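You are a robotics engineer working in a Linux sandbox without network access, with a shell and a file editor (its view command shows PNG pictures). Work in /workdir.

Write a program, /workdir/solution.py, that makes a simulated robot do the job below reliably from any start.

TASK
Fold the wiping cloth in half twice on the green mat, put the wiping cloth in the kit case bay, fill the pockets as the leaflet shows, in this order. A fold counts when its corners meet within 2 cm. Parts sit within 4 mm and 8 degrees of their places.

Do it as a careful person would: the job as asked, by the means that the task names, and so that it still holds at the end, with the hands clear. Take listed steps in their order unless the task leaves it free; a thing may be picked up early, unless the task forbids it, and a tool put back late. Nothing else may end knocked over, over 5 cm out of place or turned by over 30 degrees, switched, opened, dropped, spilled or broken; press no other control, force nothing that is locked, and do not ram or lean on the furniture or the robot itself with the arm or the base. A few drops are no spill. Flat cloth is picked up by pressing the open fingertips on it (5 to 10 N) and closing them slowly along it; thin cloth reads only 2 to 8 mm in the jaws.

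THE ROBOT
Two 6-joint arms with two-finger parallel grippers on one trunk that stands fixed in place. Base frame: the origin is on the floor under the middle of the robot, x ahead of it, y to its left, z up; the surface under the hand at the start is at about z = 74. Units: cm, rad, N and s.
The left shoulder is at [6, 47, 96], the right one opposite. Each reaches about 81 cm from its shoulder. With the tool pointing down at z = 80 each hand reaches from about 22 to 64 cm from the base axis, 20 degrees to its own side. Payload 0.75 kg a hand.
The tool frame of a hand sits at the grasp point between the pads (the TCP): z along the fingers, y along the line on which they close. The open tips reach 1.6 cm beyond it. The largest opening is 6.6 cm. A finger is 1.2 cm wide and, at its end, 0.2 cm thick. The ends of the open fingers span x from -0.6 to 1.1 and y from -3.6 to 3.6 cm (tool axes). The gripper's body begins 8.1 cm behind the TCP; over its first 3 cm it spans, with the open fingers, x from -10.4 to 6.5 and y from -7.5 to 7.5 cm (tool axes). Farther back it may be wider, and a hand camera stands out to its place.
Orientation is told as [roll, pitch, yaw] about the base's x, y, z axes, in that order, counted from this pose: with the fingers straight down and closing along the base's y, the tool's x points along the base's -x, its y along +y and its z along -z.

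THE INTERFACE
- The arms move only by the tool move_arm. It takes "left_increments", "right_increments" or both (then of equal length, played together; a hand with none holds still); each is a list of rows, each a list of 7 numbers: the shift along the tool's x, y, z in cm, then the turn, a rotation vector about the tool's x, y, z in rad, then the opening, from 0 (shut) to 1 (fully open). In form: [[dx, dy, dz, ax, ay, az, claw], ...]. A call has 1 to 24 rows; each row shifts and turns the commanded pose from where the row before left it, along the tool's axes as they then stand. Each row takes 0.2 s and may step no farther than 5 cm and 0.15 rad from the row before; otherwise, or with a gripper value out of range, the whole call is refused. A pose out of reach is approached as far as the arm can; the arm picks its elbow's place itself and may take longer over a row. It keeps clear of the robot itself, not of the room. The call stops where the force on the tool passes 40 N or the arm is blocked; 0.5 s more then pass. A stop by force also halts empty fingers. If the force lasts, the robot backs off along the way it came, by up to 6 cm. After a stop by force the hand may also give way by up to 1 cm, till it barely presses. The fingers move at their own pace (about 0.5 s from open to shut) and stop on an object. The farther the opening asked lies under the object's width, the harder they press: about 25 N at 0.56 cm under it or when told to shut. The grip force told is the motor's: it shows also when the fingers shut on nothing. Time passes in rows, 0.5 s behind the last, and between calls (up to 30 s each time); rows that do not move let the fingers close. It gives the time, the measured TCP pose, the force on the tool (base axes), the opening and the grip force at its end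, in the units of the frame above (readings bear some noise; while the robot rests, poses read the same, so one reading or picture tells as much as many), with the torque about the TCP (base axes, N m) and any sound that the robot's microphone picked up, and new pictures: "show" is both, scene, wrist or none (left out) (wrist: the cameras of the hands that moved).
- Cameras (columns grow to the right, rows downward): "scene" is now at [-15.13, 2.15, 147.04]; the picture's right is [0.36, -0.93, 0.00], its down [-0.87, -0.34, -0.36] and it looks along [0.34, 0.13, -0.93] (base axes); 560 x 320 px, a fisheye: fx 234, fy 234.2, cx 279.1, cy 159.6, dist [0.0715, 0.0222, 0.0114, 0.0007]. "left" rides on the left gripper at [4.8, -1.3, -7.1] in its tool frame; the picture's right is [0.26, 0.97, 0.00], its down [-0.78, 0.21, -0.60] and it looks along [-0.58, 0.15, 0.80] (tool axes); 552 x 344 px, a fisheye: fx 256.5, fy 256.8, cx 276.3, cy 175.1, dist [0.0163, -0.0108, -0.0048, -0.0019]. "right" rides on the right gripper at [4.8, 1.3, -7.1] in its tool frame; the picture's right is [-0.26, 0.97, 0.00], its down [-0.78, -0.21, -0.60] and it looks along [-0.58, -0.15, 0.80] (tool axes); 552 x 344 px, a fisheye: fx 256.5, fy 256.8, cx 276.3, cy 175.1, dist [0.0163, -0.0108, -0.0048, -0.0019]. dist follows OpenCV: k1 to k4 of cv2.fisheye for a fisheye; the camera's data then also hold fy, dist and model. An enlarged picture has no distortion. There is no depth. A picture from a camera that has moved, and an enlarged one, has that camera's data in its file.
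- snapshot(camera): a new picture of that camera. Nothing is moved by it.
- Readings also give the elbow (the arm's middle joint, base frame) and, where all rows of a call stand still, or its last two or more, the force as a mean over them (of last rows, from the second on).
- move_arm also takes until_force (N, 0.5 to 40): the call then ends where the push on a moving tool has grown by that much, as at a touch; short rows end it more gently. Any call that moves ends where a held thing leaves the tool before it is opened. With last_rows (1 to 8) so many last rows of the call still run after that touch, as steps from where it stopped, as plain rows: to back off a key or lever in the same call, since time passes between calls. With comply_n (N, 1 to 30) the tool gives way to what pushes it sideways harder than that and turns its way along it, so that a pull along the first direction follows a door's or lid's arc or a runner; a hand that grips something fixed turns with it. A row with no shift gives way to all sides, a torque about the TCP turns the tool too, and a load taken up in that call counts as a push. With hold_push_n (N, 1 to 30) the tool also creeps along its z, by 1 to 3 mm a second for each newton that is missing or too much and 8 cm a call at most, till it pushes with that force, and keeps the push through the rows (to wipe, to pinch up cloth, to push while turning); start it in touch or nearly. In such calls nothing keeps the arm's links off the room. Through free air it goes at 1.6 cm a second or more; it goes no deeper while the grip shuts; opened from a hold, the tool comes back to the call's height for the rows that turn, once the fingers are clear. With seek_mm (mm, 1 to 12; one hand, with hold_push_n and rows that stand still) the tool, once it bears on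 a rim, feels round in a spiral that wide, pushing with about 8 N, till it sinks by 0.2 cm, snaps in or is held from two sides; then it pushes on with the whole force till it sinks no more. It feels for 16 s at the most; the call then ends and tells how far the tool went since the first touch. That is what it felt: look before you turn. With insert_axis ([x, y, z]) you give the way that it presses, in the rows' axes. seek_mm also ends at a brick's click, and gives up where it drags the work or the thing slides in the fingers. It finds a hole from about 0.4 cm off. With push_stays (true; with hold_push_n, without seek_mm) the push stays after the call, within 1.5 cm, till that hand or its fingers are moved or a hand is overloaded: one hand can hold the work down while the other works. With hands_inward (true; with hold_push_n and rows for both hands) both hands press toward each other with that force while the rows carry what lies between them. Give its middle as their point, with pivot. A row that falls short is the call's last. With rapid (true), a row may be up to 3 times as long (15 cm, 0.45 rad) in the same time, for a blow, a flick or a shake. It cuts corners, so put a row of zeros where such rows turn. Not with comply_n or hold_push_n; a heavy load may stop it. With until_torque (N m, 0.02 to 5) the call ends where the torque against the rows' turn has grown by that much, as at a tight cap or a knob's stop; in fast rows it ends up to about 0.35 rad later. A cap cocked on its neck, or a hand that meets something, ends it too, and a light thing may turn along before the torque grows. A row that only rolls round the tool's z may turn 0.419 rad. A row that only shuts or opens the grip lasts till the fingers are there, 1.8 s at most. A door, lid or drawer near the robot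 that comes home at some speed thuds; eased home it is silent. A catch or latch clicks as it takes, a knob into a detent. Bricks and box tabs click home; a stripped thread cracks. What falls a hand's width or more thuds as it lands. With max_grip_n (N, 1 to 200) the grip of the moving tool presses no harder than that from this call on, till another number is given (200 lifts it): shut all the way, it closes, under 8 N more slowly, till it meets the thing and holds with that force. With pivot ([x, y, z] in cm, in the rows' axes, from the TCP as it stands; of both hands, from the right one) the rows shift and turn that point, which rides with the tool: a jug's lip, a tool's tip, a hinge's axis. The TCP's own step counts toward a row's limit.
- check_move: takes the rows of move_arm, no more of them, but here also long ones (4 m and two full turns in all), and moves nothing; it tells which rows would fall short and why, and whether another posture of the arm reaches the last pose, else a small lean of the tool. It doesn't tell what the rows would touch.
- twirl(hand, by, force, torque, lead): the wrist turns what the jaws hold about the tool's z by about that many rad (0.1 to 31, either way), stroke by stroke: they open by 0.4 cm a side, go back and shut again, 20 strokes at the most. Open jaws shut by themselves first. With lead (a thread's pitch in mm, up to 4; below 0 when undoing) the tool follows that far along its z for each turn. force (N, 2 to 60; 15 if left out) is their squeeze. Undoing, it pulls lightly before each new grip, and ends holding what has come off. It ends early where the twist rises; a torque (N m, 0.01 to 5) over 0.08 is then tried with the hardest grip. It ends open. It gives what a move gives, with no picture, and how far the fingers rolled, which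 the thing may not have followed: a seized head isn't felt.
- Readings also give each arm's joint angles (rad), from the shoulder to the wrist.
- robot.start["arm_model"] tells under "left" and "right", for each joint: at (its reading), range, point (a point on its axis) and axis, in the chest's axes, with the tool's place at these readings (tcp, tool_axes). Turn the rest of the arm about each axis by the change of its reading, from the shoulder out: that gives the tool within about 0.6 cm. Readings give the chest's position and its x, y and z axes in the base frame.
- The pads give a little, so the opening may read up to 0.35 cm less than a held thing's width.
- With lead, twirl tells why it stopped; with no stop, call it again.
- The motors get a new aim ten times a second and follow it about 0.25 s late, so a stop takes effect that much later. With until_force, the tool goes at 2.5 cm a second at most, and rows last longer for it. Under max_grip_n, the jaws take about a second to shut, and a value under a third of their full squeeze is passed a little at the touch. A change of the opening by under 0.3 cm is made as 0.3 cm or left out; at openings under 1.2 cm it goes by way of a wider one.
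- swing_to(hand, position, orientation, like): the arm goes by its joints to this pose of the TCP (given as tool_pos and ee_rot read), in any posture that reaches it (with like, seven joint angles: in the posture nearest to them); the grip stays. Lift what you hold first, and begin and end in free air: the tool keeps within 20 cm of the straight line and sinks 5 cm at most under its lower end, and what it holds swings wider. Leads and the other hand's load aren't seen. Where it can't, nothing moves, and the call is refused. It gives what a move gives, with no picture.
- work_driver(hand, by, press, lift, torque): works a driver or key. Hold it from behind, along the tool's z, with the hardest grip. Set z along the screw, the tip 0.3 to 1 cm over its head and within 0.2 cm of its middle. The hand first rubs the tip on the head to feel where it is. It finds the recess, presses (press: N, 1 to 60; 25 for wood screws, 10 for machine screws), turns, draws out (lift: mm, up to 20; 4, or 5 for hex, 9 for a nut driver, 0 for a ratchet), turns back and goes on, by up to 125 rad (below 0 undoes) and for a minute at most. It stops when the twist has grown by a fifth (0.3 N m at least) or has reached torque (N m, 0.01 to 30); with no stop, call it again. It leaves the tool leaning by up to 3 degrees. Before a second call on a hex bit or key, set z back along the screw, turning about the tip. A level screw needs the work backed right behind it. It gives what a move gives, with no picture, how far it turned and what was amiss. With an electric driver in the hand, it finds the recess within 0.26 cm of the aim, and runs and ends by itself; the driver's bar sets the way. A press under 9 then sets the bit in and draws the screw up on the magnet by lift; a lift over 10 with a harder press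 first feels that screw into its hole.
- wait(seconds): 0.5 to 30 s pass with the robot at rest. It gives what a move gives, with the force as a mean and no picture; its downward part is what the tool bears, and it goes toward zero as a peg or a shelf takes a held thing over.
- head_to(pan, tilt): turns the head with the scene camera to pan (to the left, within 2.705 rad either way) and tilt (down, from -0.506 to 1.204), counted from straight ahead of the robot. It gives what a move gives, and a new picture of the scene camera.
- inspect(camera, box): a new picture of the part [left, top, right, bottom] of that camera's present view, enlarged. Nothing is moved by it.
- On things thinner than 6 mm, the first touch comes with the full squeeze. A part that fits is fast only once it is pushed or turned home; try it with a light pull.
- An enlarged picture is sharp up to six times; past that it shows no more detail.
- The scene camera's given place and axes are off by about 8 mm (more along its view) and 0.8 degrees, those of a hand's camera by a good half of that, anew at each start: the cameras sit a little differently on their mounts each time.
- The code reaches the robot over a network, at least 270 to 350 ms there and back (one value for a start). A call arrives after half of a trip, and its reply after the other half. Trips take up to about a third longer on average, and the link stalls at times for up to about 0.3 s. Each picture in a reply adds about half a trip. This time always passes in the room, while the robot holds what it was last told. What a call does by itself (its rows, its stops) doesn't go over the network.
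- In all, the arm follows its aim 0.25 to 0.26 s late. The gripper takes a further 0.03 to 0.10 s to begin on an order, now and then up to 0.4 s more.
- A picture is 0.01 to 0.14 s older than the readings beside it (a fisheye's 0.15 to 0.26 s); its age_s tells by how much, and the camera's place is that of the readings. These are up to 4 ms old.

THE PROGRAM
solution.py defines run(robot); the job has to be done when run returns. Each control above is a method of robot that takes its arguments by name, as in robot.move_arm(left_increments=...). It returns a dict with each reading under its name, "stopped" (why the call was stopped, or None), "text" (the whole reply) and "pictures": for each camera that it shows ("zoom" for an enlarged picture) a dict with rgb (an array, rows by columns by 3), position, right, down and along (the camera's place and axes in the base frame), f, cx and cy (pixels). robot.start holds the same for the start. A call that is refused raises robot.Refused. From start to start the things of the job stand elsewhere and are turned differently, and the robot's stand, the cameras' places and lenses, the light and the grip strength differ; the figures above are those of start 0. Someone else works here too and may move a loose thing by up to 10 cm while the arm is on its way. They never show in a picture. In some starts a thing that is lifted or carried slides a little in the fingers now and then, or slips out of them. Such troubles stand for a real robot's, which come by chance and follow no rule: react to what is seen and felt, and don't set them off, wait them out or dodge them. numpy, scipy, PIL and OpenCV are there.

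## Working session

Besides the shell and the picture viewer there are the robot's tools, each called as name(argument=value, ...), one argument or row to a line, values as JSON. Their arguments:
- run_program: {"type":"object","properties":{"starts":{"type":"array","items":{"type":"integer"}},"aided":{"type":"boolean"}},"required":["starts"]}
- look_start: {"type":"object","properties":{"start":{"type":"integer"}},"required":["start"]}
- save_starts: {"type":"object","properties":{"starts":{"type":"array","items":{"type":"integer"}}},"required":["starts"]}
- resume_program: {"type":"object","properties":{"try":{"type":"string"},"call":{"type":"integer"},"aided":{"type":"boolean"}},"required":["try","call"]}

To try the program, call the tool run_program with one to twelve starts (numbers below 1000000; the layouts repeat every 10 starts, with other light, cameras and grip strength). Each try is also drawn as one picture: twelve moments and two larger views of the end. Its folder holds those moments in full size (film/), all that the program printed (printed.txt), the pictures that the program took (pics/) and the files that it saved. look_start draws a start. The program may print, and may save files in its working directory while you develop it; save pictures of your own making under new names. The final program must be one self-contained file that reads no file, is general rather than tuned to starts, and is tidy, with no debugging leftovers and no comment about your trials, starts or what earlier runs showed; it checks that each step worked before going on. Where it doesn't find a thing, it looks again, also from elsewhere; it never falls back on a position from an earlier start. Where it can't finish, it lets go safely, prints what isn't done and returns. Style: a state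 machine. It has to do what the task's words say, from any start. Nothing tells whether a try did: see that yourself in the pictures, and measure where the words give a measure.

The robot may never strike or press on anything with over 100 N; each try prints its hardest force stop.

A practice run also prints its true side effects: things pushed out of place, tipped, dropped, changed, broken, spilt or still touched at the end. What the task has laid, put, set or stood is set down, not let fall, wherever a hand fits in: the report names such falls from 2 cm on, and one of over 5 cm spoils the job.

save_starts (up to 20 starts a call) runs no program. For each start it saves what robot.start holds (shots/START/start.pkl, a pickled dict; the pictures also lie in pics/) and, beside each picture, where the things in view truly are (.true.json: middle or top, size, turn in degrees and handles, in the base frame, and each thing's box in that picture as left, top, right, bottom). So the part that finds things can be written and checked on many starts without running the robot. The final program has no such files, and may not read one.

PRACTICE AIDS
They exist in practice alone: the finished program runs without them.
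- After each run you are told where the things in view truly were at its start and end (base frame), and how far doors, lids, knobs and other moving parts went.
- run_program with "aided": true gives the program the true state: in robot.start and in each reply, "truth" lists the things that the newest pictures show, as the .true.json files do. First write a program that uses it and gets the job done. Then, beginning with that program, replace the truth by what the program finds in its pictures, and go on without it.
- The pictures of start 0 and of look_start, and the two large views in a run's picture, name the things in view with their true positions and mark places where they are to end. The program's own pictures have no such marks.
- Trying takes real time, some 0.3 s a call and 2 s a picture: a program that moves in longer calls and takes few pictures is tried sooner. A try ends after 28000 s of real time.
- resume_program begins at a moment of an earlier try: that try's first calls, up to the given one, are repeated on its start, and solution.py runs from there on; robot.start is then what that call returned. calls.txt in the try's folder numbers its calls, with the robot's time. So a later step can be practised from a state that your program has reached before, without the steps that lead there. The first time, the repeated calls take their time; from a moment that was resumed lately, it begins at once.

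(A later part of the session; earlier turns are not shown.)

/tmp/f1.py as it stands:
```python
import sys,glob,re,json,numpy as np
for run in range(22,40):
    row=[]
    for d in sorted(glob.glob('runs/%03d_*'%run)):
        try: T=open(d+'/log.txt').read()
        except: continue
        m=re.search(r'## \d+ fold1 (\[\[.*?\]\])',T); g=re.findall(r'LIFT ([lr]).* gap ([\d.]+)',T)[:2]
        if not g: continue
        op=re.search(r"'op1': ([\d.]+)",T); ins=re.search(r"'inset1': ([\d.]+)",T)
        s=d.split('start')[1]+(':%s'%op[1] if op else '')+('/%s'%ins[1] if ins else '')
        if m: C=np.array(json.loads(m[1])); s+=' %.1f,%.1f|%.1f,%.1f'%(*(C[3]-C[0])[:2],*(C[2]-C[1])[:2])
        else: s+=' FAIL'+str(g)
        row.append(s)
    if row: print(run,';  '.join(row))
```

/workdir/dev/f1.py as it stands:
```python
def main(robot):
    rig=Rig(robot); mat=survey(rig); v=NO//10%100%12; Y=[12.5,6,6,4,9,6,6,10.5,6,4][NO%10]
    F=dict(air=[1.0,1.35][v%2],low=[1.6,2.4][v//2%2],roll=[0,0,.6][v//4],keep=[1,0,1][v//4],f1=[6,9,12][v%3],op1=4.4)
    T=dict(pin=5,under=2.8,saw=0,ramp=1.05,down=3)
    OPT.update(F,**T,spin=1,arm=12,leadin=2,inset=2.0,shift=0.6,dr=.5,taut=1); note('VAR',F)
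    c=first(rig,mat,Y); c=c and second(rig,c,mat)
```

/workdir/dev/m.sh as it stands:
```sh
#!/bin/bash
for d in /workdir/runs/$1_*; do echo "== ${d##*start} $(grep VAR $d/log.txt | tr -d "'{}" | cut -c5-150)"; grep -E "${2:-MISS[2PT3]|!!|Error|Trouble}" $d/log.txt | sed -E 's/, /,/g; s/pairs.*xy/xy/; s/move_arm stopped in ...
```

View /workdir/view/a.png

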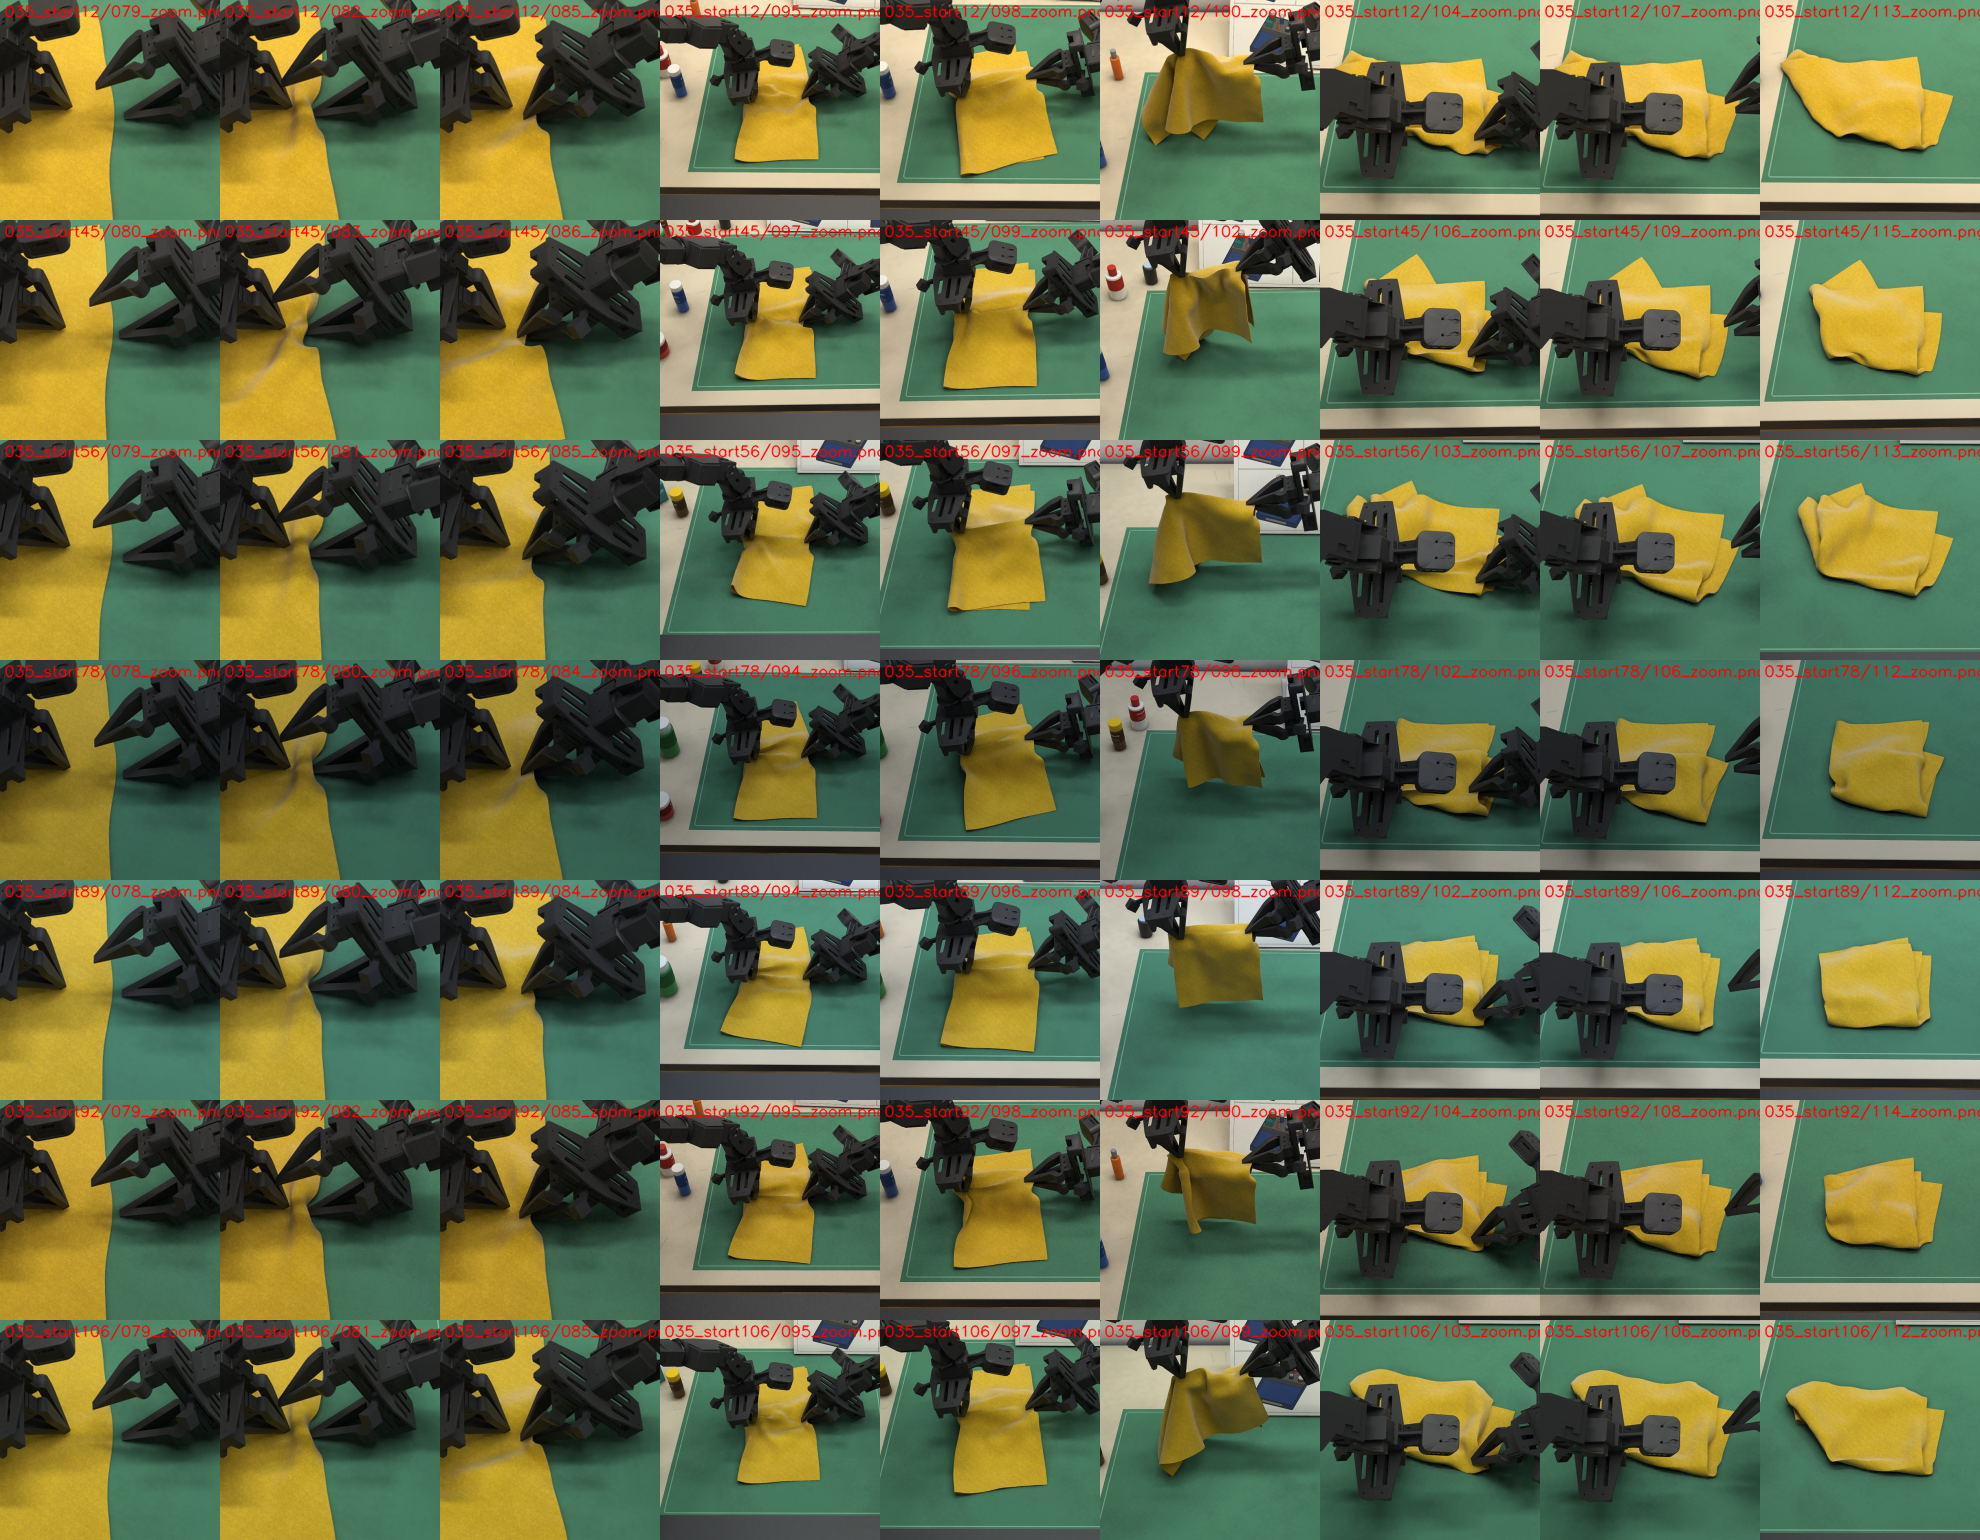

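```bash
cd /workdir && for r in 024 025 026 027 028 029 030 031; do for d in runs/${r}_start*; do v=$(grep -m1 VAR $d/log.txt | tr -d "'{} " | cut -c4-110); m=$(grep -m1 MISS2 $d/log.txt | cut -c7-140); [ -n "$m" ] && echo "${d:5} $v $m"; done; done | sed 's/pairs.*xy/xy/' | cut -c1-230 | tail -62; sed -n '/^def fold_over/,/^def [a-z]/p' dev/old_cloth_031.py
```

```text
024_start401 inset3:8 [[5.7, 1.0, 0.9], [0.6, 0.1, 0.1], [-0.6, -0.1, 0.1], [4.8, 0.8, 2.6]] xy 6.3
024_start425 inset:7,single:1,side:0,facing:1,inset3:8 [[-1.1, 0.8, 1.4], [0.6, -0.0, 0.1], [-0.6, 0.1, 0.1], [-1.9, 0.5, 0.8]] xy 2.5
024_start436 op2:6.3,inset3:8 [[5.4, 1.1, 0.9], [0.4, 0.1, 0.1], [-0.4, -0.1, 0.4], [3.9, 0.5, 0.8]] xy 6.0
024_start451 last:0.4,last3:0.6,inset3:8 [[6.2, 2.2, 1.2], [0.3, 0.2, 0.1], [-0.4, -0.2, 0.5], [-1.2, 1.2, 0.6]] xy 7.5
024_start503 inset3:4 [[5.7, 1.7, 0.8], [0.4, 0.1, 0.1], [-0.4, -0.1, 0.1], [-1.8, 0.0, 0.3]] xy 7.7
024_start527 inset:7,single:1,side:0,facing:1,inset3:4 [[1.7, 0.8, 2.1], [0.4, 0.2, 0.1], [-0.3, -0.2, 0.2], [-0.4, 0.5, 2.4]] xy 2.3
024_start538 op2:6.3,inset3:4 [[2.8, 2.1, 2.1], [0.4, 0.0, 0.1], [-0.4, -0.1, 0.4], [-3.1, 3.7, 0.1]] xy 6.1
024_start540 side:0.28,inset:5,op2:6.3,inset3:4 [[1.9, 0.3, 1.9], [1.0, 0.1, 0.1], [-1.0, -0.0, 0.0], [0.7, 0.2, 1.0]] xy 2.9
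024_start552 last:0.4,last3:0.6,inset3:4 [[8.0, 2.2, 0.9], [0.3, 0.1, 0.1], [-0.3, -0.1, 0.2], [-0.4, 0.1, 0.7]] xy 8.7
025_start503 0 [[-2.6, 13.8, 0.6], [0.2, 0.4, 0.1], [-0.2, -0.3, 0.2], [-0.8, 13.4, 1.4]] xy 14.4
026_start503 1 [[6.4, 1.5, 1.0], [0.4, 0.0, 0.1], [-0.4, -0.1, 0.2], [6.8, 1.8, 2.7]] xy 7.4
027_start503 2 [[5.9, 1.9, 1.1], [0.4, 0.1, 0.1], [-0.4, -0.1, 0.2], [4.4, 1.5, 2.7]] xy 6.6
028_start1 facing:1,side:0.55,lead:0.1 [[1.9, 0.8, 2.1], [0.3, 0.1, 0.1], [-0.4, -0.0, 0.2], [-1.0, 1.1, 0.5]] xy 2.9
028_start105 facing:1,side:0.55,lead:0.1,op2:4.2,hem:3.2 [[-1.4, 1.2, 1.4], [0.2, 0.1, 0.1], [-0.2, -0.1, 0.2], [-1.8, 0.1, 0.4]] xy 2.0
028_start25 facing:1,side:0.55,lead:0.1,spine:4 [[2.2, -0.4, 2.3], [0.4, 0.2, 0.1], [-0.4, -0.2, 0.2], [0.9, -0.7, 2.2]] xy 2.6
028_start33 facing:1,side:0.55,lead:-0.15 [[0.7, 1.0, 2.3], [0.7, -0.2, 0.1], [-0.7, 0.1, 0.2], [-0.6, 1.5, 0.4]] xy 2.1
028_start66 facing:-1,side:0.2,lead:0.1 [[0.2, 1.1, 2.2], [0.6, 0.0, 0.1], [-0.5, -0.1, 0.1], [-2.2, 0.9, 0.7]] xy 2.9
028_start81 facing:-1,side:0.3,lead:0.1,spine:4 [[1.2, 0.8, 1.6], [0.2, 0.0, 0.1], [-0.2, -0.1, 0.2], [-1.4, 0.1, 0.7]] xy 2.8
029_start1 op2:4.2,hem:4.6,mode:scoop,inset3:5 [[2.4, -0.1, 1.6], [0.4, 0.1, 0.1], [-0.4, -0.1, 0.2], [0.6, -0.2, 0.5]] xy 2.8
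029_start103 op2:3.8,hem:4.2,mode:across,inset3:6,op3:6.6,deep3:2.5 [[1.0, -0.2, 0.7], [0.6, 0.2, 0.1], [-0.6, -0.2, 0.1], [0.3, -0.5, 0.4]] xy 1.6
029_start115 op2:3.4,hem:3.8,mode:across,inset3:6,op3:6.6,deep3:2.5 [[17.6, 13.9, 0.1], [-0.1, 0.6, 0.1], [0.2, -0.6, 0.1], [0.8, 0.0, 1.7]] xy 22.7
029_start23 op2:3.4,hem:3.8,mode:scoop,inset3:5 [[2.9, -1.6, 1.3], [-0.1, 1.3, 0.1], [0.1, -1.3, 0.3], [1.8, -1.5, 1.7]] xy 4.2
029_start35 op2:4.2,hem:4.6,mode:scoop,face:array([1.,0.,0.]),inset3:8 [[10.5, 5.6, 1.9], [0.4, 0.1, 0.1], [-0.4, -0.1, 0.2], [0.7, 2.2, 1.7]] xy 12.3
029_start46 op2:3.8,hem:4.2,mode:scoop,face:array([1.,0.,0.]),inset3:8 [[1.0, 0.6, 1.4], [0.6, 0.4, 0.1], [-0.6, -0.4, 0.1], [-1.5, -0.3, 0.4]] xy 2.7
029_start57 op2:3.4,hem:3.8,mode:scoop,face:array([1.,0.,0.]),inset3:8 [[1.2, 0.3, 1.3], [0.4, 0.0, 0.1], [-0.3, -0.0, 0.2], [0.7, -0.8, 0.5]] xy 1.6
029_start68 op2:4.2,hem:4.6,mode:along,inset3:6,op3:6.0,deep3:1.2 [[0.0, 5.9, 1.0], [0.4, 0.0, 0.1], [-0.4, 0.0, 0.4], [1.0, 2.3, 1.8]] xy 5.9
029_start79 op2:3.8,hem:4.2,mode:along,inset3:6,op3:6.0,deep3:1.2 [[1.8, 1.5, 1.4], [0.2, 0.0, 0.1], [-0.2, -0.0, 0.2], [-1.2, 0.5, 0.5]] xy 3.0
029_start80 op2:3.4,hem:3.8,mode:along,inset3:6,op3:6.0,deep3:1.2 [[2.6, -0.3, 0.7], [0.4, 0.2, 0.1], [-0.4, -0.1, 0.2], [2.2, 0.4, 1.3]] xy 3.1
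029_start91 op2:4.2,hem:4.6,mode:across,inset3:6,op3:6.6,deep3:2.5 [[2.9, -0.4, 1.0], [0.4, -0.2, 0.1], [-0.4, 0.2, 0.2], [0.4, 0.4, 0.5]] xy 3.5
030_start201 op2:3.8,hem:3.2,op3:4.5,high3:6.8,lead3:0.65PS [[0.4, 0.1, 1.2], [0.4, 0.0, 0.1], [-0.4, 0.0, 0.2], [-0.9, -0.3, 0.6]] xy 1.4
030_start211 single:1,inset:5,op2:4.6,hem:3.6,side:0.2,op3:6.6,high3:6.8,lead3:0.65PS [[2.1, 0.5, 1.7], [0.4, 0.1, 0.1], [-0.4, -0.0, 0.7], [0.2, 0.5, 1.3]] xy 2.5
030_start222 single:1,inset:7.5,op2:4.6,hem:3.6,side:0.2,op3:4.5,high3:20,lead3:0.3PS [[3.2, 0.6, 0.7], [0.5, 0.1, 0.1], [-0.5, -0.1, 0.1], [-0.3, 0.3, 0.7]] xy 3.7
030_start233 inset:4,op2:4.2,hem:3.4,op3:4.5,high3:6.8,lead3:0.3PS [[-0.4, 1.1, 1.4], [0.4, 0.1, 0.1], [-0.4, -0.1, 0.2], [-1.9, 0.3, 1.2]] xy 2.3
030_start245 op2:3.8,hem:3.2,op3:6.6,high3:6.8,lead3:0.65SI [[11.3, 9.8, 1.4], [0.5, 0.1, 0.1], [-0.5, -0.2, 0.1], [-2.0, 0.7, 1.2]] xy 16.1
030_start256 single:1,inset:5,op2:4.6,hem:3.6,side:0.2,op3:4.5,high3:20,lead3:0.3SI [[21.6, -6.3, 0.1], [-0.4, 0.5, 0.1], [0.4, -0.4, 0.3], [0.8, 1.1, 1.1]] xy 23.0
030_start268 single:1,inset:7.5,op2:4.6,hem:3.6,side:0.2,op3:4.5,high3:6.8,lead3:0.3SI [[1.8, 1.8, 1.6], [0.3, 0.1, 0.1], [-0.4, -0.1, 0.2], [-2.2, 1.7, 1.2]] xy 4.1
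030_start279 inset:4,op2:4.2,hem:3.4,op3:4.5,high3:6.8,lead3:0.65SI [[2.4, 1.0, 0.7], [0.2, -0.0, 0.1], [-0.2, 0.0, 0.2], [1.7, 1.8, 2.7]] xy 2.8
030_start281 op2:3.8,hem:3.2,op3:4.5,high3:20,lead3:0.3IP [[1.8, 0.4, 2.1], [0.3, 0.1, 0.1], [-0.3, -0.2, 0.2], [-0.2, -0.2, 0.8]] xy 2.2
030_start293 single:1,inset:5,op2:4.6,hem:3.6,side:0.2,op3:4.5,high3:6.8,lead3:0.3IP [[-0.9, 1.2, 1.8], [0.5, 0.1, 0.1], [-0.5, -0.2, 0.1], [-2.6, 0.0, 1.0]] xy 3.1
030_start305 single:1,inset:7.5,op2:4.6,hem:3.6,side:0.2,op3:4.5,high3:6.8,lead3:0.65IP [[0.8, 0.6, 1.8], [0.4, 0.0, 0.1], [-0.4, -0.1, 0.1], [-0.7, -0.3, 1.1]] xy 1.7
030_start316 inset:4,op2:4.2,hem:3.4,op3:6.6,high3:6.8,lead3:0.65IP [[1.5, 1.0, 1.8], [0.3, 0.1, 0.1], [-0.3, -0.1, 0.2], [-2.5, -0.1, 0.1]] xy 4.1
031_start600 op2:4.4,hem:3.8000000000000003,thick2:0.08,force2:7,iron:2,strokes:((12,10),(6.5,5.3),(2.2,1.6)),op3:4.5,th [[1.2, 1.5, 1.4], [0.7, 0.1, 0.1], [-0.7, -0.1, 0.1], [0.4, 1.8, 2.8]] xy 2.5
031_start611 op2:5.2,hem:4.6000000000000005,thick2:0.08,force2:7,iron:4,strokes:((12,10),(6.5,5.3),(2.2,1.6)),op3:3.7,th [[2.8, 0.3, 1.9], [0.3, -0.1, 0.1], [-0.4, 0.2, 0.1], [-0.6, -0.2, 0.6]] xy 3.4
031_start622 op2:4.4,hem:3.8000000000000003,thick2:0.2,force2:7,iron:4,strokes:((12,10),(6.5,5.3),(2.2,1.6)),op3:4.5,thi [[1.2, -0.5, 0.6], [0.5, 0.0, 0.1], [-0.6, 0.0, 0.1], [-0.5, -0.1, 0.6]] xy 1.9
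031_start633 op2:5.2,hem:4.6000000000000005,thick2:0.2,force2:7,iron:2,strokes:((12,10),(6.5,5.3),(2.2,1.6)),op3:4.5,thi [[-0.6, 1.5, 1.9], [0.5, 0.1, 0.1], [-0.5, -0.0, 0.1], [-1.8, 1.0, 0.5]] xy 2.5
031_start645 op2:4.4,hem:3.8000000000000003,thick2:0.08,force2:12,iron:2,strokes:((13,6),(7,2.5),(2.2,1.6)),op3:3.7,thic [[1.7, 0.9, 2.2], [0.5, 0.1, 0.1], [-0.4, -0.1, 0.2], [0.8, 1.0, 2.2]] xy 2.3
031_start656 op2:5.2,hem:4.6000000000000005,thick2:0.08,force2:12,iron:4,strokes:((13,6),(7,2.5),(2.2,1.6)),op3:4.5,thic [[0.6, 1.2, 2.0], [0.5, -0.0, 0.1], [-0.4, 0.0, 0.3], [-1.1, 1.0, 0.5]] xy 1.9
031_start667 op2:4.4,hem:3.8000000000000003,thick2:0.2,force2:12,iron:4,strokes:((13,6),(7,2.5),(2.2,1.6)),op3:4.5,thick [[12.8, 5.4, 1.6], [0.5, 0.0, 0.1], [-0.5, -0.0, 0.2], [0.0, 0.2, 1.9]] xy 14.4
031_start678 op2:5.2,hem:4.6000000000000005,thick2:0.2,force2:12,iron:2,strokes:((13,6),(7,2.5),(2.2,1.6)),op3:3.7,thick [[1.7, 0.2, 2.0], [0.6, -0.1, 0.1], [-0.6, 0.0, 0.1], [-1.0, -0.3, 0.4]] xy 2.7
031_start689 op2:4.4,hem:3.8000000000000003,thick2:0.08,force2:12,iron:2,strokes:((12,10),(6.5,5.3),(2.2,1.6)),op3:4.5,t [[2.0, -0.2, 2.0], [0.3, 0.1, 0.1], [-0.3, -0.1, 0.2], [0.6, 0.2, 1.9]] xy 2.3
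031_start690 op2:5.2,hem:4.6000000000000005,thick2:0.08,force2:12,iron:4,strokes:((12,10),(6.5,5.3),(2.2,1.6)),op3:4.5,t [[2.7, 0.2, 2.0], [0.4, 0.0, 0.1], [-0.4, -0.1, 0.2], [-0.1, 0.3, 0.6]] xy 3.1
031_start701 op2:4.4,hem:3.8000000000000003,thick2:0.2,force2:12,iron:4,strokes:((12,10),(6.5,5.3),(2.2,1.6)),op3:3.7,th [[5.0, 0.0, 2.0], [0.4, -0.1, 0.1], [-0.4, 0.1, 0.2], [3.9, 0.4, 1.5]] xy 5.4
031_start713 op2:5.2,hem:4.6000000000000005,thick2:0.2,force2:12,iron:2,strokes:((12,10),(6.5,5.3),(2.2,1.6)),op3:4.5,th [[1.8, 0.9, 2.0], [0.6, 0.0, 0.1], [-0.6, 0.0, 0.1], [-1.6, -0.1, 0.4]] xy 3.5
def fold_over(rig, cloth, nearest):
    """Takes the far end of the strip, whose open side is on the right, and lays it on the near end."""
    ahead = cloth.axis(AHEAD)
    left = left_of(ahead)
    far, spine = cloth.corner(ahead - left), cloth.corner(ahead + left)
    insets = {rig.right: OPT['inset'], rig.left: (spine - far) @ left - OPT['spine']}
    edges = {arm: cloth.edge(far + left * inset, ahead) for arm, inset in insets.items()}
    turns = {arm: across(arm, [at(edge - ahead * 0.5, TABLE)], ahead, OPT['side'], OPT['facing']) for arm, edge in edges.items()}
    rig.move({arm: [arm.upright([36, 30 * arm.side, 98], 0.3 * arm.side * -OPT['facing'])] for arm in edges})
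    rig.move({arm: [arm.reaching(at(edge - ahead * 6 + left * arm.side * 4, 88), turns[arm])] for arm, edge in edges.items()}, opening=OPT['op2'])
    pinch(rig, {arm: edge_pinch_plan(edge, -ahead, turns[arm], OPT['op2'], OPT['thick2'], 0.08, last=OPT['last']) for arm, edge in edges.items()}, OPT['force2'])
    holds = {arm: at(arm.tip + left * arm.side * 0.2, 0) for arm in edges}
    note('depth', [round((edges[a] - holds[a]) @ ahead, 1) for a in edges])
    rig.move({arm: [raised(arm.pose, 5)] for arm in edges}, step=1.5, still=1)
    state(rig, 'LIFT', edges); look(rig, 'lift2', far + left * 8, 24)
    if min(arm.gap for arm in edges) < 0.1:
        return False
    # the holds as (along, across) from the far open corner, and where they are to end, from the near one
    ends = {arm: (OPT['hem'], (hold - far) @ left) for arm, hold in holds.items()}
    near, radius = at([nearest, far[1] - ahead[1] * 16], 0), 16.1 - OPT['hem']

    def go(near, ahead, *stations, **options):
        left = left_of(ahead)
        rig.move({arm: [arm.reaching(at(near + ahead * (along + back) + left * aside, TABLE + height),
                                     tilt(ahead, lean) @ across(arm, [at(near + ahead * along + left * aside, TABLE)], ahead, OPT['side'], OPT['facing']))
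                        for back, height, lean in stations] for arm, (along, aside) in ends.items()}, **options)

    lead = OPT['lead']
    go(near, AHEAD, (radius + 6, 9, 0), (radius + 3, radius - 0.3, 0), step=1.5, still=1)
    look(rig, 'top2', near + AHEAD * 10 + LEFT * 8, 32)
    go(near, AHEAD, (radius - 1, radius - 1, lead * 0.3), (radius - 4, radius - 3, lead * 0.5), step=1.5, still=1)
    seen = Cloth(rig, near + AHEAD * 6 + LEFT * 8, 30); tell(rig, 'up2')
    corner, other = seen.corner(-AHEAD - LEFT), seen.corner(-AHEAD + LEFT)
    ahead = -left_of(unit(other - corner)); ahead = rz(OPT['bias']) @ ahead
    note('shift', corner - near, 'yaw', round(heading(ahead), 2))
    near = corner + left_of(ahead) * OPT['dy']
    go(near, ahead, (4, 6.2, lead * 0.8), (1.2, 3.7, lead), step=1.5, still=1)
    go(near, ahead, (0.3, 2.6, lead), step=0.7, still=1)
    go(near, ahead, (0, 1.7, lead), step=0.5, still=1)
    look(rig, 'laid2', near + AHEAD * 8 + LEFT * 8, 28); note('tip', rig.right.tip - near)
    let_go(rig, {arm: ahead * OPT['back'] for arm in holds}, (1.5, 2.4, 2.4))
    go(near, ahead, (-1.5, 5, lead), (-2.2, 11.5, lead * 0.7), step=1.2)
    withdraw(rig, holds)
    return True


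def smooth(rig, cloth):
```

```bash
cd /workdir; ls; ls dev src; wc -l src/* dev/base.py dev/f1.py; cat src/10_geom.py
```

```text
__pycache__
dev
pics
runs
shots
solution.py
src
start0
view
dev:
a1.py
a2.py
a3.py
a4.py
an6.py
base.py
build.sh
cal.pkl
common.py
dry.py
e1.py
e10.py
e11.py
e12.py
e13.py
e14.py
e15.py
e16.py
e17.py
e18.py
e19.py
e2.py
e20.py
e3.py
e4.py
e5.py
e6.py
e7.py
e8.py
e9.py
f1.py
g1.py
k.py
kin.py
load.py
m.sh
mont.py
off.py
old_cloth_031.py
old_cloth_032.py
old_cloth_033.py
old_cloth_034.py
overview.py
pic.py
prim.py
prim2.py
prim3.py
prim4.py
prim5.py
prim6.py
prim7.py
prim8.py
res.py
s.sh
spy.py
st.py
sum.sh
t_cal.py
vis0.py
xlib.py

src:
10_geom.py
20_arm.py
30_mat.py
40_cloth.py
  136 src/10_geom.py
  201 src/20_arm.py
  144 src/30_mat.py
  286 src/40_cloth.py
   44 dev/base.py
    6 dev/f1.py
  817 total
import copy
from collections import namedtuple

import cv2
import numpy as np
from scipy import ndimage
from scipy.optimize import least_squares
from scipy.spatial.transform import Rotation

# Lengths are in cm and angles in rad. The work frame is the base frame with the table top at TABLE.
TABLE = 74.0
MAT_SIDE = 44.0
AHEAD, LEFT, UP = np.eye(3)
STILL = np.zeros(3)
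TOOL_DOWN = np.diag([-1.0, 1.0, -1.0])
FULL_GAP = 6.6
TIP = 1.6


class Trouble(Exception):
    """A step cannot be done."""


# ---------------------------------------------------------------- geometry

Pose = namedtuple("Pose", "p R")


def turn(vector):
    return Rotation.from_rotvec(vector).as_matrix()


def turn_of(matrix):
    return Rotation.from_matrix(matrix).as_rotvec()


def ry(angle):
    c, s = np.cos(angle), np.sin(angle)
    return np.array([[c, 0, s], [0, 1, 0], [-s, 0, c]])


def rz(angle):
    c, s = np.cos(angle), np.sin(angle)
    return np.array([[c, -s, 0], [s, c, 0], [0, 0, 1]])


def norm(vector):
    return np.linalg.norm(vector, axis=-1)


def unit(vector):
    return np.asarray(vector, float) / (norm(vector)[..., None] + 1e-12)


def at(point, z):
    """The point at another height."""
    return np.array([point[0], point[1], z], float)


def heading(vector):
    return np.arctan2(vector[1], vector[0])


def toward(angle):
    return np.array([np.cos(angle), np.sin(angle), 0.0])


def left_of(direction):
    return np.cross(UP, direction)


def tilt(direction, angle):
    """The turn that swings a downward tool's fingertips toward this level direction."""
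    return turn(np.cross(direction, UP) * angle)


def tipped(tip, R):
    """The pose that has its fingertips at this point."""
    return Pose(tip - R[:, 2] * TIP, R)


def raised(pose, height):
    return Pose(pose.p + UP * height, pose.R)


def wrap(angle, period=2 * np.pi):
    return (angle + period / 2) % period - period / 2


class View:
    """A picture with its camera, fisheye or pinhole."""

    def __init__(self, picture):
        self.rgb = np.asarray(picture["rgb"], np.float32)
        u, _, v = np.linalg.svd(np.array([picture["right"], picture["down"], picture["along"]], float).T)
        self.told = self.pose = Pose(np.array(picture["position"], float), u @ v)
        self.focal = np.array([picture["f"], picture.get("fy", picture["f"])], float)
        self.centre = np.array([picture["cx"], picture["cy"]], float)
        self.dist = picture.get("dist")

    def placed(self, pose):
        other = copy.copy(self)
        other.pose = pose
        return other

    def stretch(self, angle):
        square, k = angle * angle, self.dist
        return 1 + square * (k[0] + square * (k[1] + square * (k[2] + square * k[3])))

    def project(self, points):
        d = (np.asarray(points, float) - self.pose.p) @ self.pose.R
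        if self.dist is None:
            return self.centre + self.focal * d[..., :2] / np.maximum(d[..., 2:], 1e-3)
        radius = np.hypot(d[..., 0], d[..., 1]) + 1e-12
        angle = np.minimum(np.arctan2(radius, d[..., 2]), 1.45)
        return self.centre + self.focal * d[..., :2] * (angle * self.stretch(angle) / radius)[..., None]

    def ray(self, pixels):
        m = (np.asarray(pixels, float) - self.centre) / self.focal
        if self.dist is None:
            d = np.concatenate([m, np.ones_like(m[..., :1])], -1)
        else:
            angle = bent = norm(m) + 1e-12
            for _ in range(12):
                angle = bent / self.stretch(np.minimum(angle, 1.45))
            d = np.concatenate([m * (np.sin(angle) / bent)[..., None], np.cos(angle)[..., None]], -1)
        return unit(d) @ self.pose.R.T

    def hit(self, pixels, z):
        """Where the rays of these pixels meet the level z."""
        d = self.ray(pixels)
        return self.pose.p + d * (z - self.pose.p[2]) / np.minimum(d[..., 2:], -1e-3)


def sample(image, pixels, outside=0.0):
    return ndimage.map_coordinates(image, [pixels[..., 1], pixels[..., 0]], order=1, cval=outside)
```

```bash
cd /workdir; cat src/20_arm.py
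```

```text
# ---------------------------------------------------------------- arms

class Arm:
    """Kinematics of one arm, and the error between its readings and its true pose."""

    UPPER, FORE, HAND = np.array([6.0, 0.0, 30.0]), 30.0, 19.97
    # Spread of the error: camera shift and turn on its mount, then the six joints' offsets.
    SPREAD = np.array([0.5] * 3 + [0.008] * 3 + [0.02] * 3 + [0.04] * 3)

    def __init__(self, name, start):
        self.name = name
        self.side = 1 if name == "left" else -1
        self.shoulder = np.array([6.0, 47.0 * self.side, 96.0])
        self.error = np.zeros(12)
        self.rise = 0.0
        self.update(start)
        self.aim = self.read.R
        self.opening = FULL_GAP if self.gap > FULL_GAP - 0.3 else self.gap
        self.whole = View(start["pictures"][name])
        camera = self.whole.told
        self.mount = Pose(self.read.R.T @ (camera.p - self.read.p), self.read.R.T @ camera.R)

    def update(self, reply):
        value = lambda key: np.array(reply[f"{self.name}_{key}"], float)
        self.read = Pose(value("tool_pos"), Rotation.from_euler("xyz", value("ee_rot")).as_matrix() @ TOOL_DOWN)
        self.gap, self.squeeze = float(value("finger_gap")), float(value("grip_force"))
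        self.force, self.torque = value("force"), value("torque")
        self.angles = value("joint angles")

    def forward(self, q):
        upper = rz(q[0]) @ ry(q[1])
        fore = upper @ ry(q[2])
        tool = fore @ rz(q[3]) @ ry(q[4]) @ rz(q[5])
        return Pose(self.shoulder + upper @ self.UPPER + fore[:, 2] * self.FORE + tool[:, 2] * self.HAND, tool)

    def inverse(self, pose):
        wrist = pose.p - pose.R[:, 2] * self.HAND - self.shoulder
        upper, offset = norm(self.UPPER), np.arctan2(self.UPPER[0], self.UPPER[2])
        bend = np.arccos(np.clip((wrist @ wrist - upper ** 2 - self.FORE ** 2) / (2 * upper * self.FORE), -1, 1))
        lean = np.arctan2(norm(wrist[:2]), wrist[2]) - np.arctan2(self.FORE * np.sin(bend),
                                                                  upper + self.FORE * np.cos(bend))
        m = (rz(heading(wrist)) @ ry(lean + bend)).T @ pose.R
        return np.array([heading(wrist), lean - offset, bend + offset, np.arctan2(m[1, 2], m[0, 2]),
                         np.arccos(np.clip(m[2, 2], -1, 1)), np.arctan2(m[2, 1], -m[2, 0])])

    def true_of(self, read):
        pose = self.forward(self.inverse(read) + self.error[6:])
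        return Pose(pose.p + UP * self.rise, pose.R)

    def reading_of(self, pose):
        """The reading that the arm gives when it truly is at this pose."""
        read = pose
        for _ in range(3):
            true, model = self.true_of(read), self.forward(self.inverse(read))
            read = Pose(pose.p - true.p + model.p, pose.R @ true.R.T @ model.R)
        return read

    @property
    def pose(self):
        return self.true_of(self.read)

    def tool_in(self, view):
        """The true pose of the tool when its camera took this view."""
        R = view.told.R @ self.mount.R.T
        return self.true_of(Pose(view.told.p - R @ self.mount.p, R))

    def camera_at(self, tool):
        return Pose(tool.p + tool.R @ (self.mount.p + self.error[:3]), tool.R @ turn(self.error[3:6]) @ self.mount.R)

    def bearing(self, point):
        return heading(point - self.shoulder)

    @property
    def tip(self):
        pose = self.pose
        return pose.p + pose.R[:, 2] * TIP

    def reaches(self, pose):
        return norm(pose.p - pose.R[:, 2] * self.HAND - self.shoulder) < 59.3 and self.inverse(pose)[1] < 1.17

    def lean_for(self, tips, R, direction, least=0.0):
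        """The least lean toward this direction with which the fingertips reach all these points."""
        for lean in np.arange(least, 1.2, 0.02):
            if all(self.reaches(tipped(tip, tilt(direction, lean) @ R)) for tip in tips):
                return lean
        raise Trouble(f"the {self.name} hand cannot reach {np.round(tips[0])}")

    def reaching(self, tip, R):
        """The pose with the fingertips at this point, leaned outward from R as far as the reach needs."""
        out, closing = toward(self.bearing(tip)), unit(at(R[:, 1], 0))
        direction = unit(out - 0.5 * closing * (out @ closing))
        return tipped(tip, tilt(direction, self.lean_for([tip], R, direction)) @ R)

    def upright(self, point, yaw, least=0.0):
        """The pose at this point with the tool turned by yaw and pointing down as nearly as it can."""
        point, R = np.asarray(point, float), rz(yaw) @ TOOL_DOWN
        out = toward(self.bearing(point))
        return Pose(point, tilt(out, self.lean_for([point - UP * TIP], R, out, least)) @ R)


class Rig:
    """The robot: moves in the work frame and corrected pictures."""

    def __init__(self, robot):
        self.robot = robot
        self.left, self.right = self.arms = [Arm(name, robot.start) for name in ("left", "right")]
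        self.scene_error = np.zeros(6)
        self.scene = View(robot.start["pictures"]["scene"])
        self.stopped = None

    def call(self, name, **arguments):
        reply = getattr(self.robot, name)(**arguments)
        if "left_tool_pos" in reply:
            for arm in self.arms:
                arm.update(reply)
        return reply

    def play(self, rows, **options):
        """Runs rows that are given in the base frame as (shift, turn, opening). True if all of them ran."""
        count = max(len(each) for each in rows.values())
        for first in range(0, count, 24):
            increments, aims = {}, {}
            for arm, each in rows.items():
                each = each + [(STILL, STILL, each[-1][2])] * (count - len(each))
                R, out = arm.aim, []
                for shift, spin, opening in each[first:first + 24]:
                    out.append([float(v) for v in (*(R.T @ shift), *(R.T @ spin), opening / FULL_GAP)])
                    R = turn(spin) @ R
                increments[arm.name + "_increments"], aims[arm] = out, (R, opening)
            reply = self.call("move_arm", **increments, **options)
            short = "out of reach" in reply["text"]
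            self.stopped = reply["stopped"] or ("out of reach" if short else None)
            for arm, (R, opening) in aims.items():
                arm.aim, arm.opening = arm.read.R if self.stopped else R, opening
            if self.stopped:
                return False
        return True

    def move(self, paths, step=4.0, still=0, opening=None, **options):
        """Takes each arm through its poses, in step, starting from where it is measured to be."""
        rows = {arm: [] for arm in paths}
        last = {arm: arm.read for arm in paths}
        gaps = {arm: arm.opening if opening is None else opening for arm in paths}
        for index in range(max(len(path) for path in paths.values())):
            legs = {}
            for arm, path in paths.items():
                goal = arm.reading_of(path[min(index, len(path) - 1)])
                legs[arm], last[arm] = (goal.p - last[arm].p, turn_of(goal.R @ last[arm].R.T)), goal
            count = int(max(max(norm(shift) / step, norm(spin) / 0.14) for shift, spin in legs.values())) + 1
            for arm, (shift, spin) in legs.items():
                rows[arm] += [(shift / count, spin / count, gaps[arm])] * count
        for arm in paths:
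            rows[arm] += [(STILL, STILL, gaps[arm])] * still
        return self.play(rows, **options)

    def settle(self, goals, tolerance=0.15, tries=3):
        """Corrects the arms until they rest at their goals."""
        for _ in range(tries):
            off = {arm: [goal] for arm, goal in goals.items()
                   if norm(goal.p - arm.pose.p) > tolerance
                   or norm(turn_of(goal.R @ arm.pose.R.T)) > tolerance / 15}
            if not off or not self.move(off, still=2):
                break

    def follow(self, plans, **options):
        """Plays each arm's (pose, opening) steps as they stand, from wherever it is."""
        rows = {}
        for arm, plan in plans.items():
            reads = [arm.reading_of(pose) for pose, _ in plan]
            rows[arm] = [(b.p - a.p, turn_of(b.R @ a.R.T), opening)
                         for a, b, (_, opening) in zip(reads, reads[1:], plan[1:])]
        return self.play(rows, **options)

    def grip(self, arms, openings, **options):
        """Steps the fingers through these openings while the arms stand still."""
        return self.play({arm: [(STILL, STILL, gap) for gap in openings] for arm in arms}, **options)

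    def corrected(self, view, arm=None):
        if arm:
            return view.placed(arm.camera_at(arm.tool_in(view)))
        p, R = view.told
        return view.placed(Pose(p + R @ self.scene_error[:3], R @ turn(self.scene_error[3:])))

    def snapshot(self, arm=None):
        name = arm.name if arm else "scene"
        return self.corrected(View(self.call("snapshot", camera=name)["pictures"][name]), arm)

    def aim_head(self, pan, tilt):
        self.scene = View(self.call("head_to", pan=pan, tilt=tilt)["pictures"]["scene"])

    def zoom(self, points, arm=None):
        """An enlarged picture of these points, from the scene camera or from an arm's."""
        whole = arm.whole.placed(arm.camera_at(arm.pose)) if arm else self.corrected(self.scene)
        pixels = whole.project(points)
        size = np.array(whole.rgb.shape[1::-1]) - 1
        low = np.clip(pixels.min(0), 0, size - 40)
        high = np.clip(pixels.max(0), low + 40, size)
        reply = self.call("inspect", camera=arm.name if arm else "scene", box=[int(v) for v in (*low, *high)])
        return self.corrected(View(reply["pictures"]["zoom"]), arm)
```

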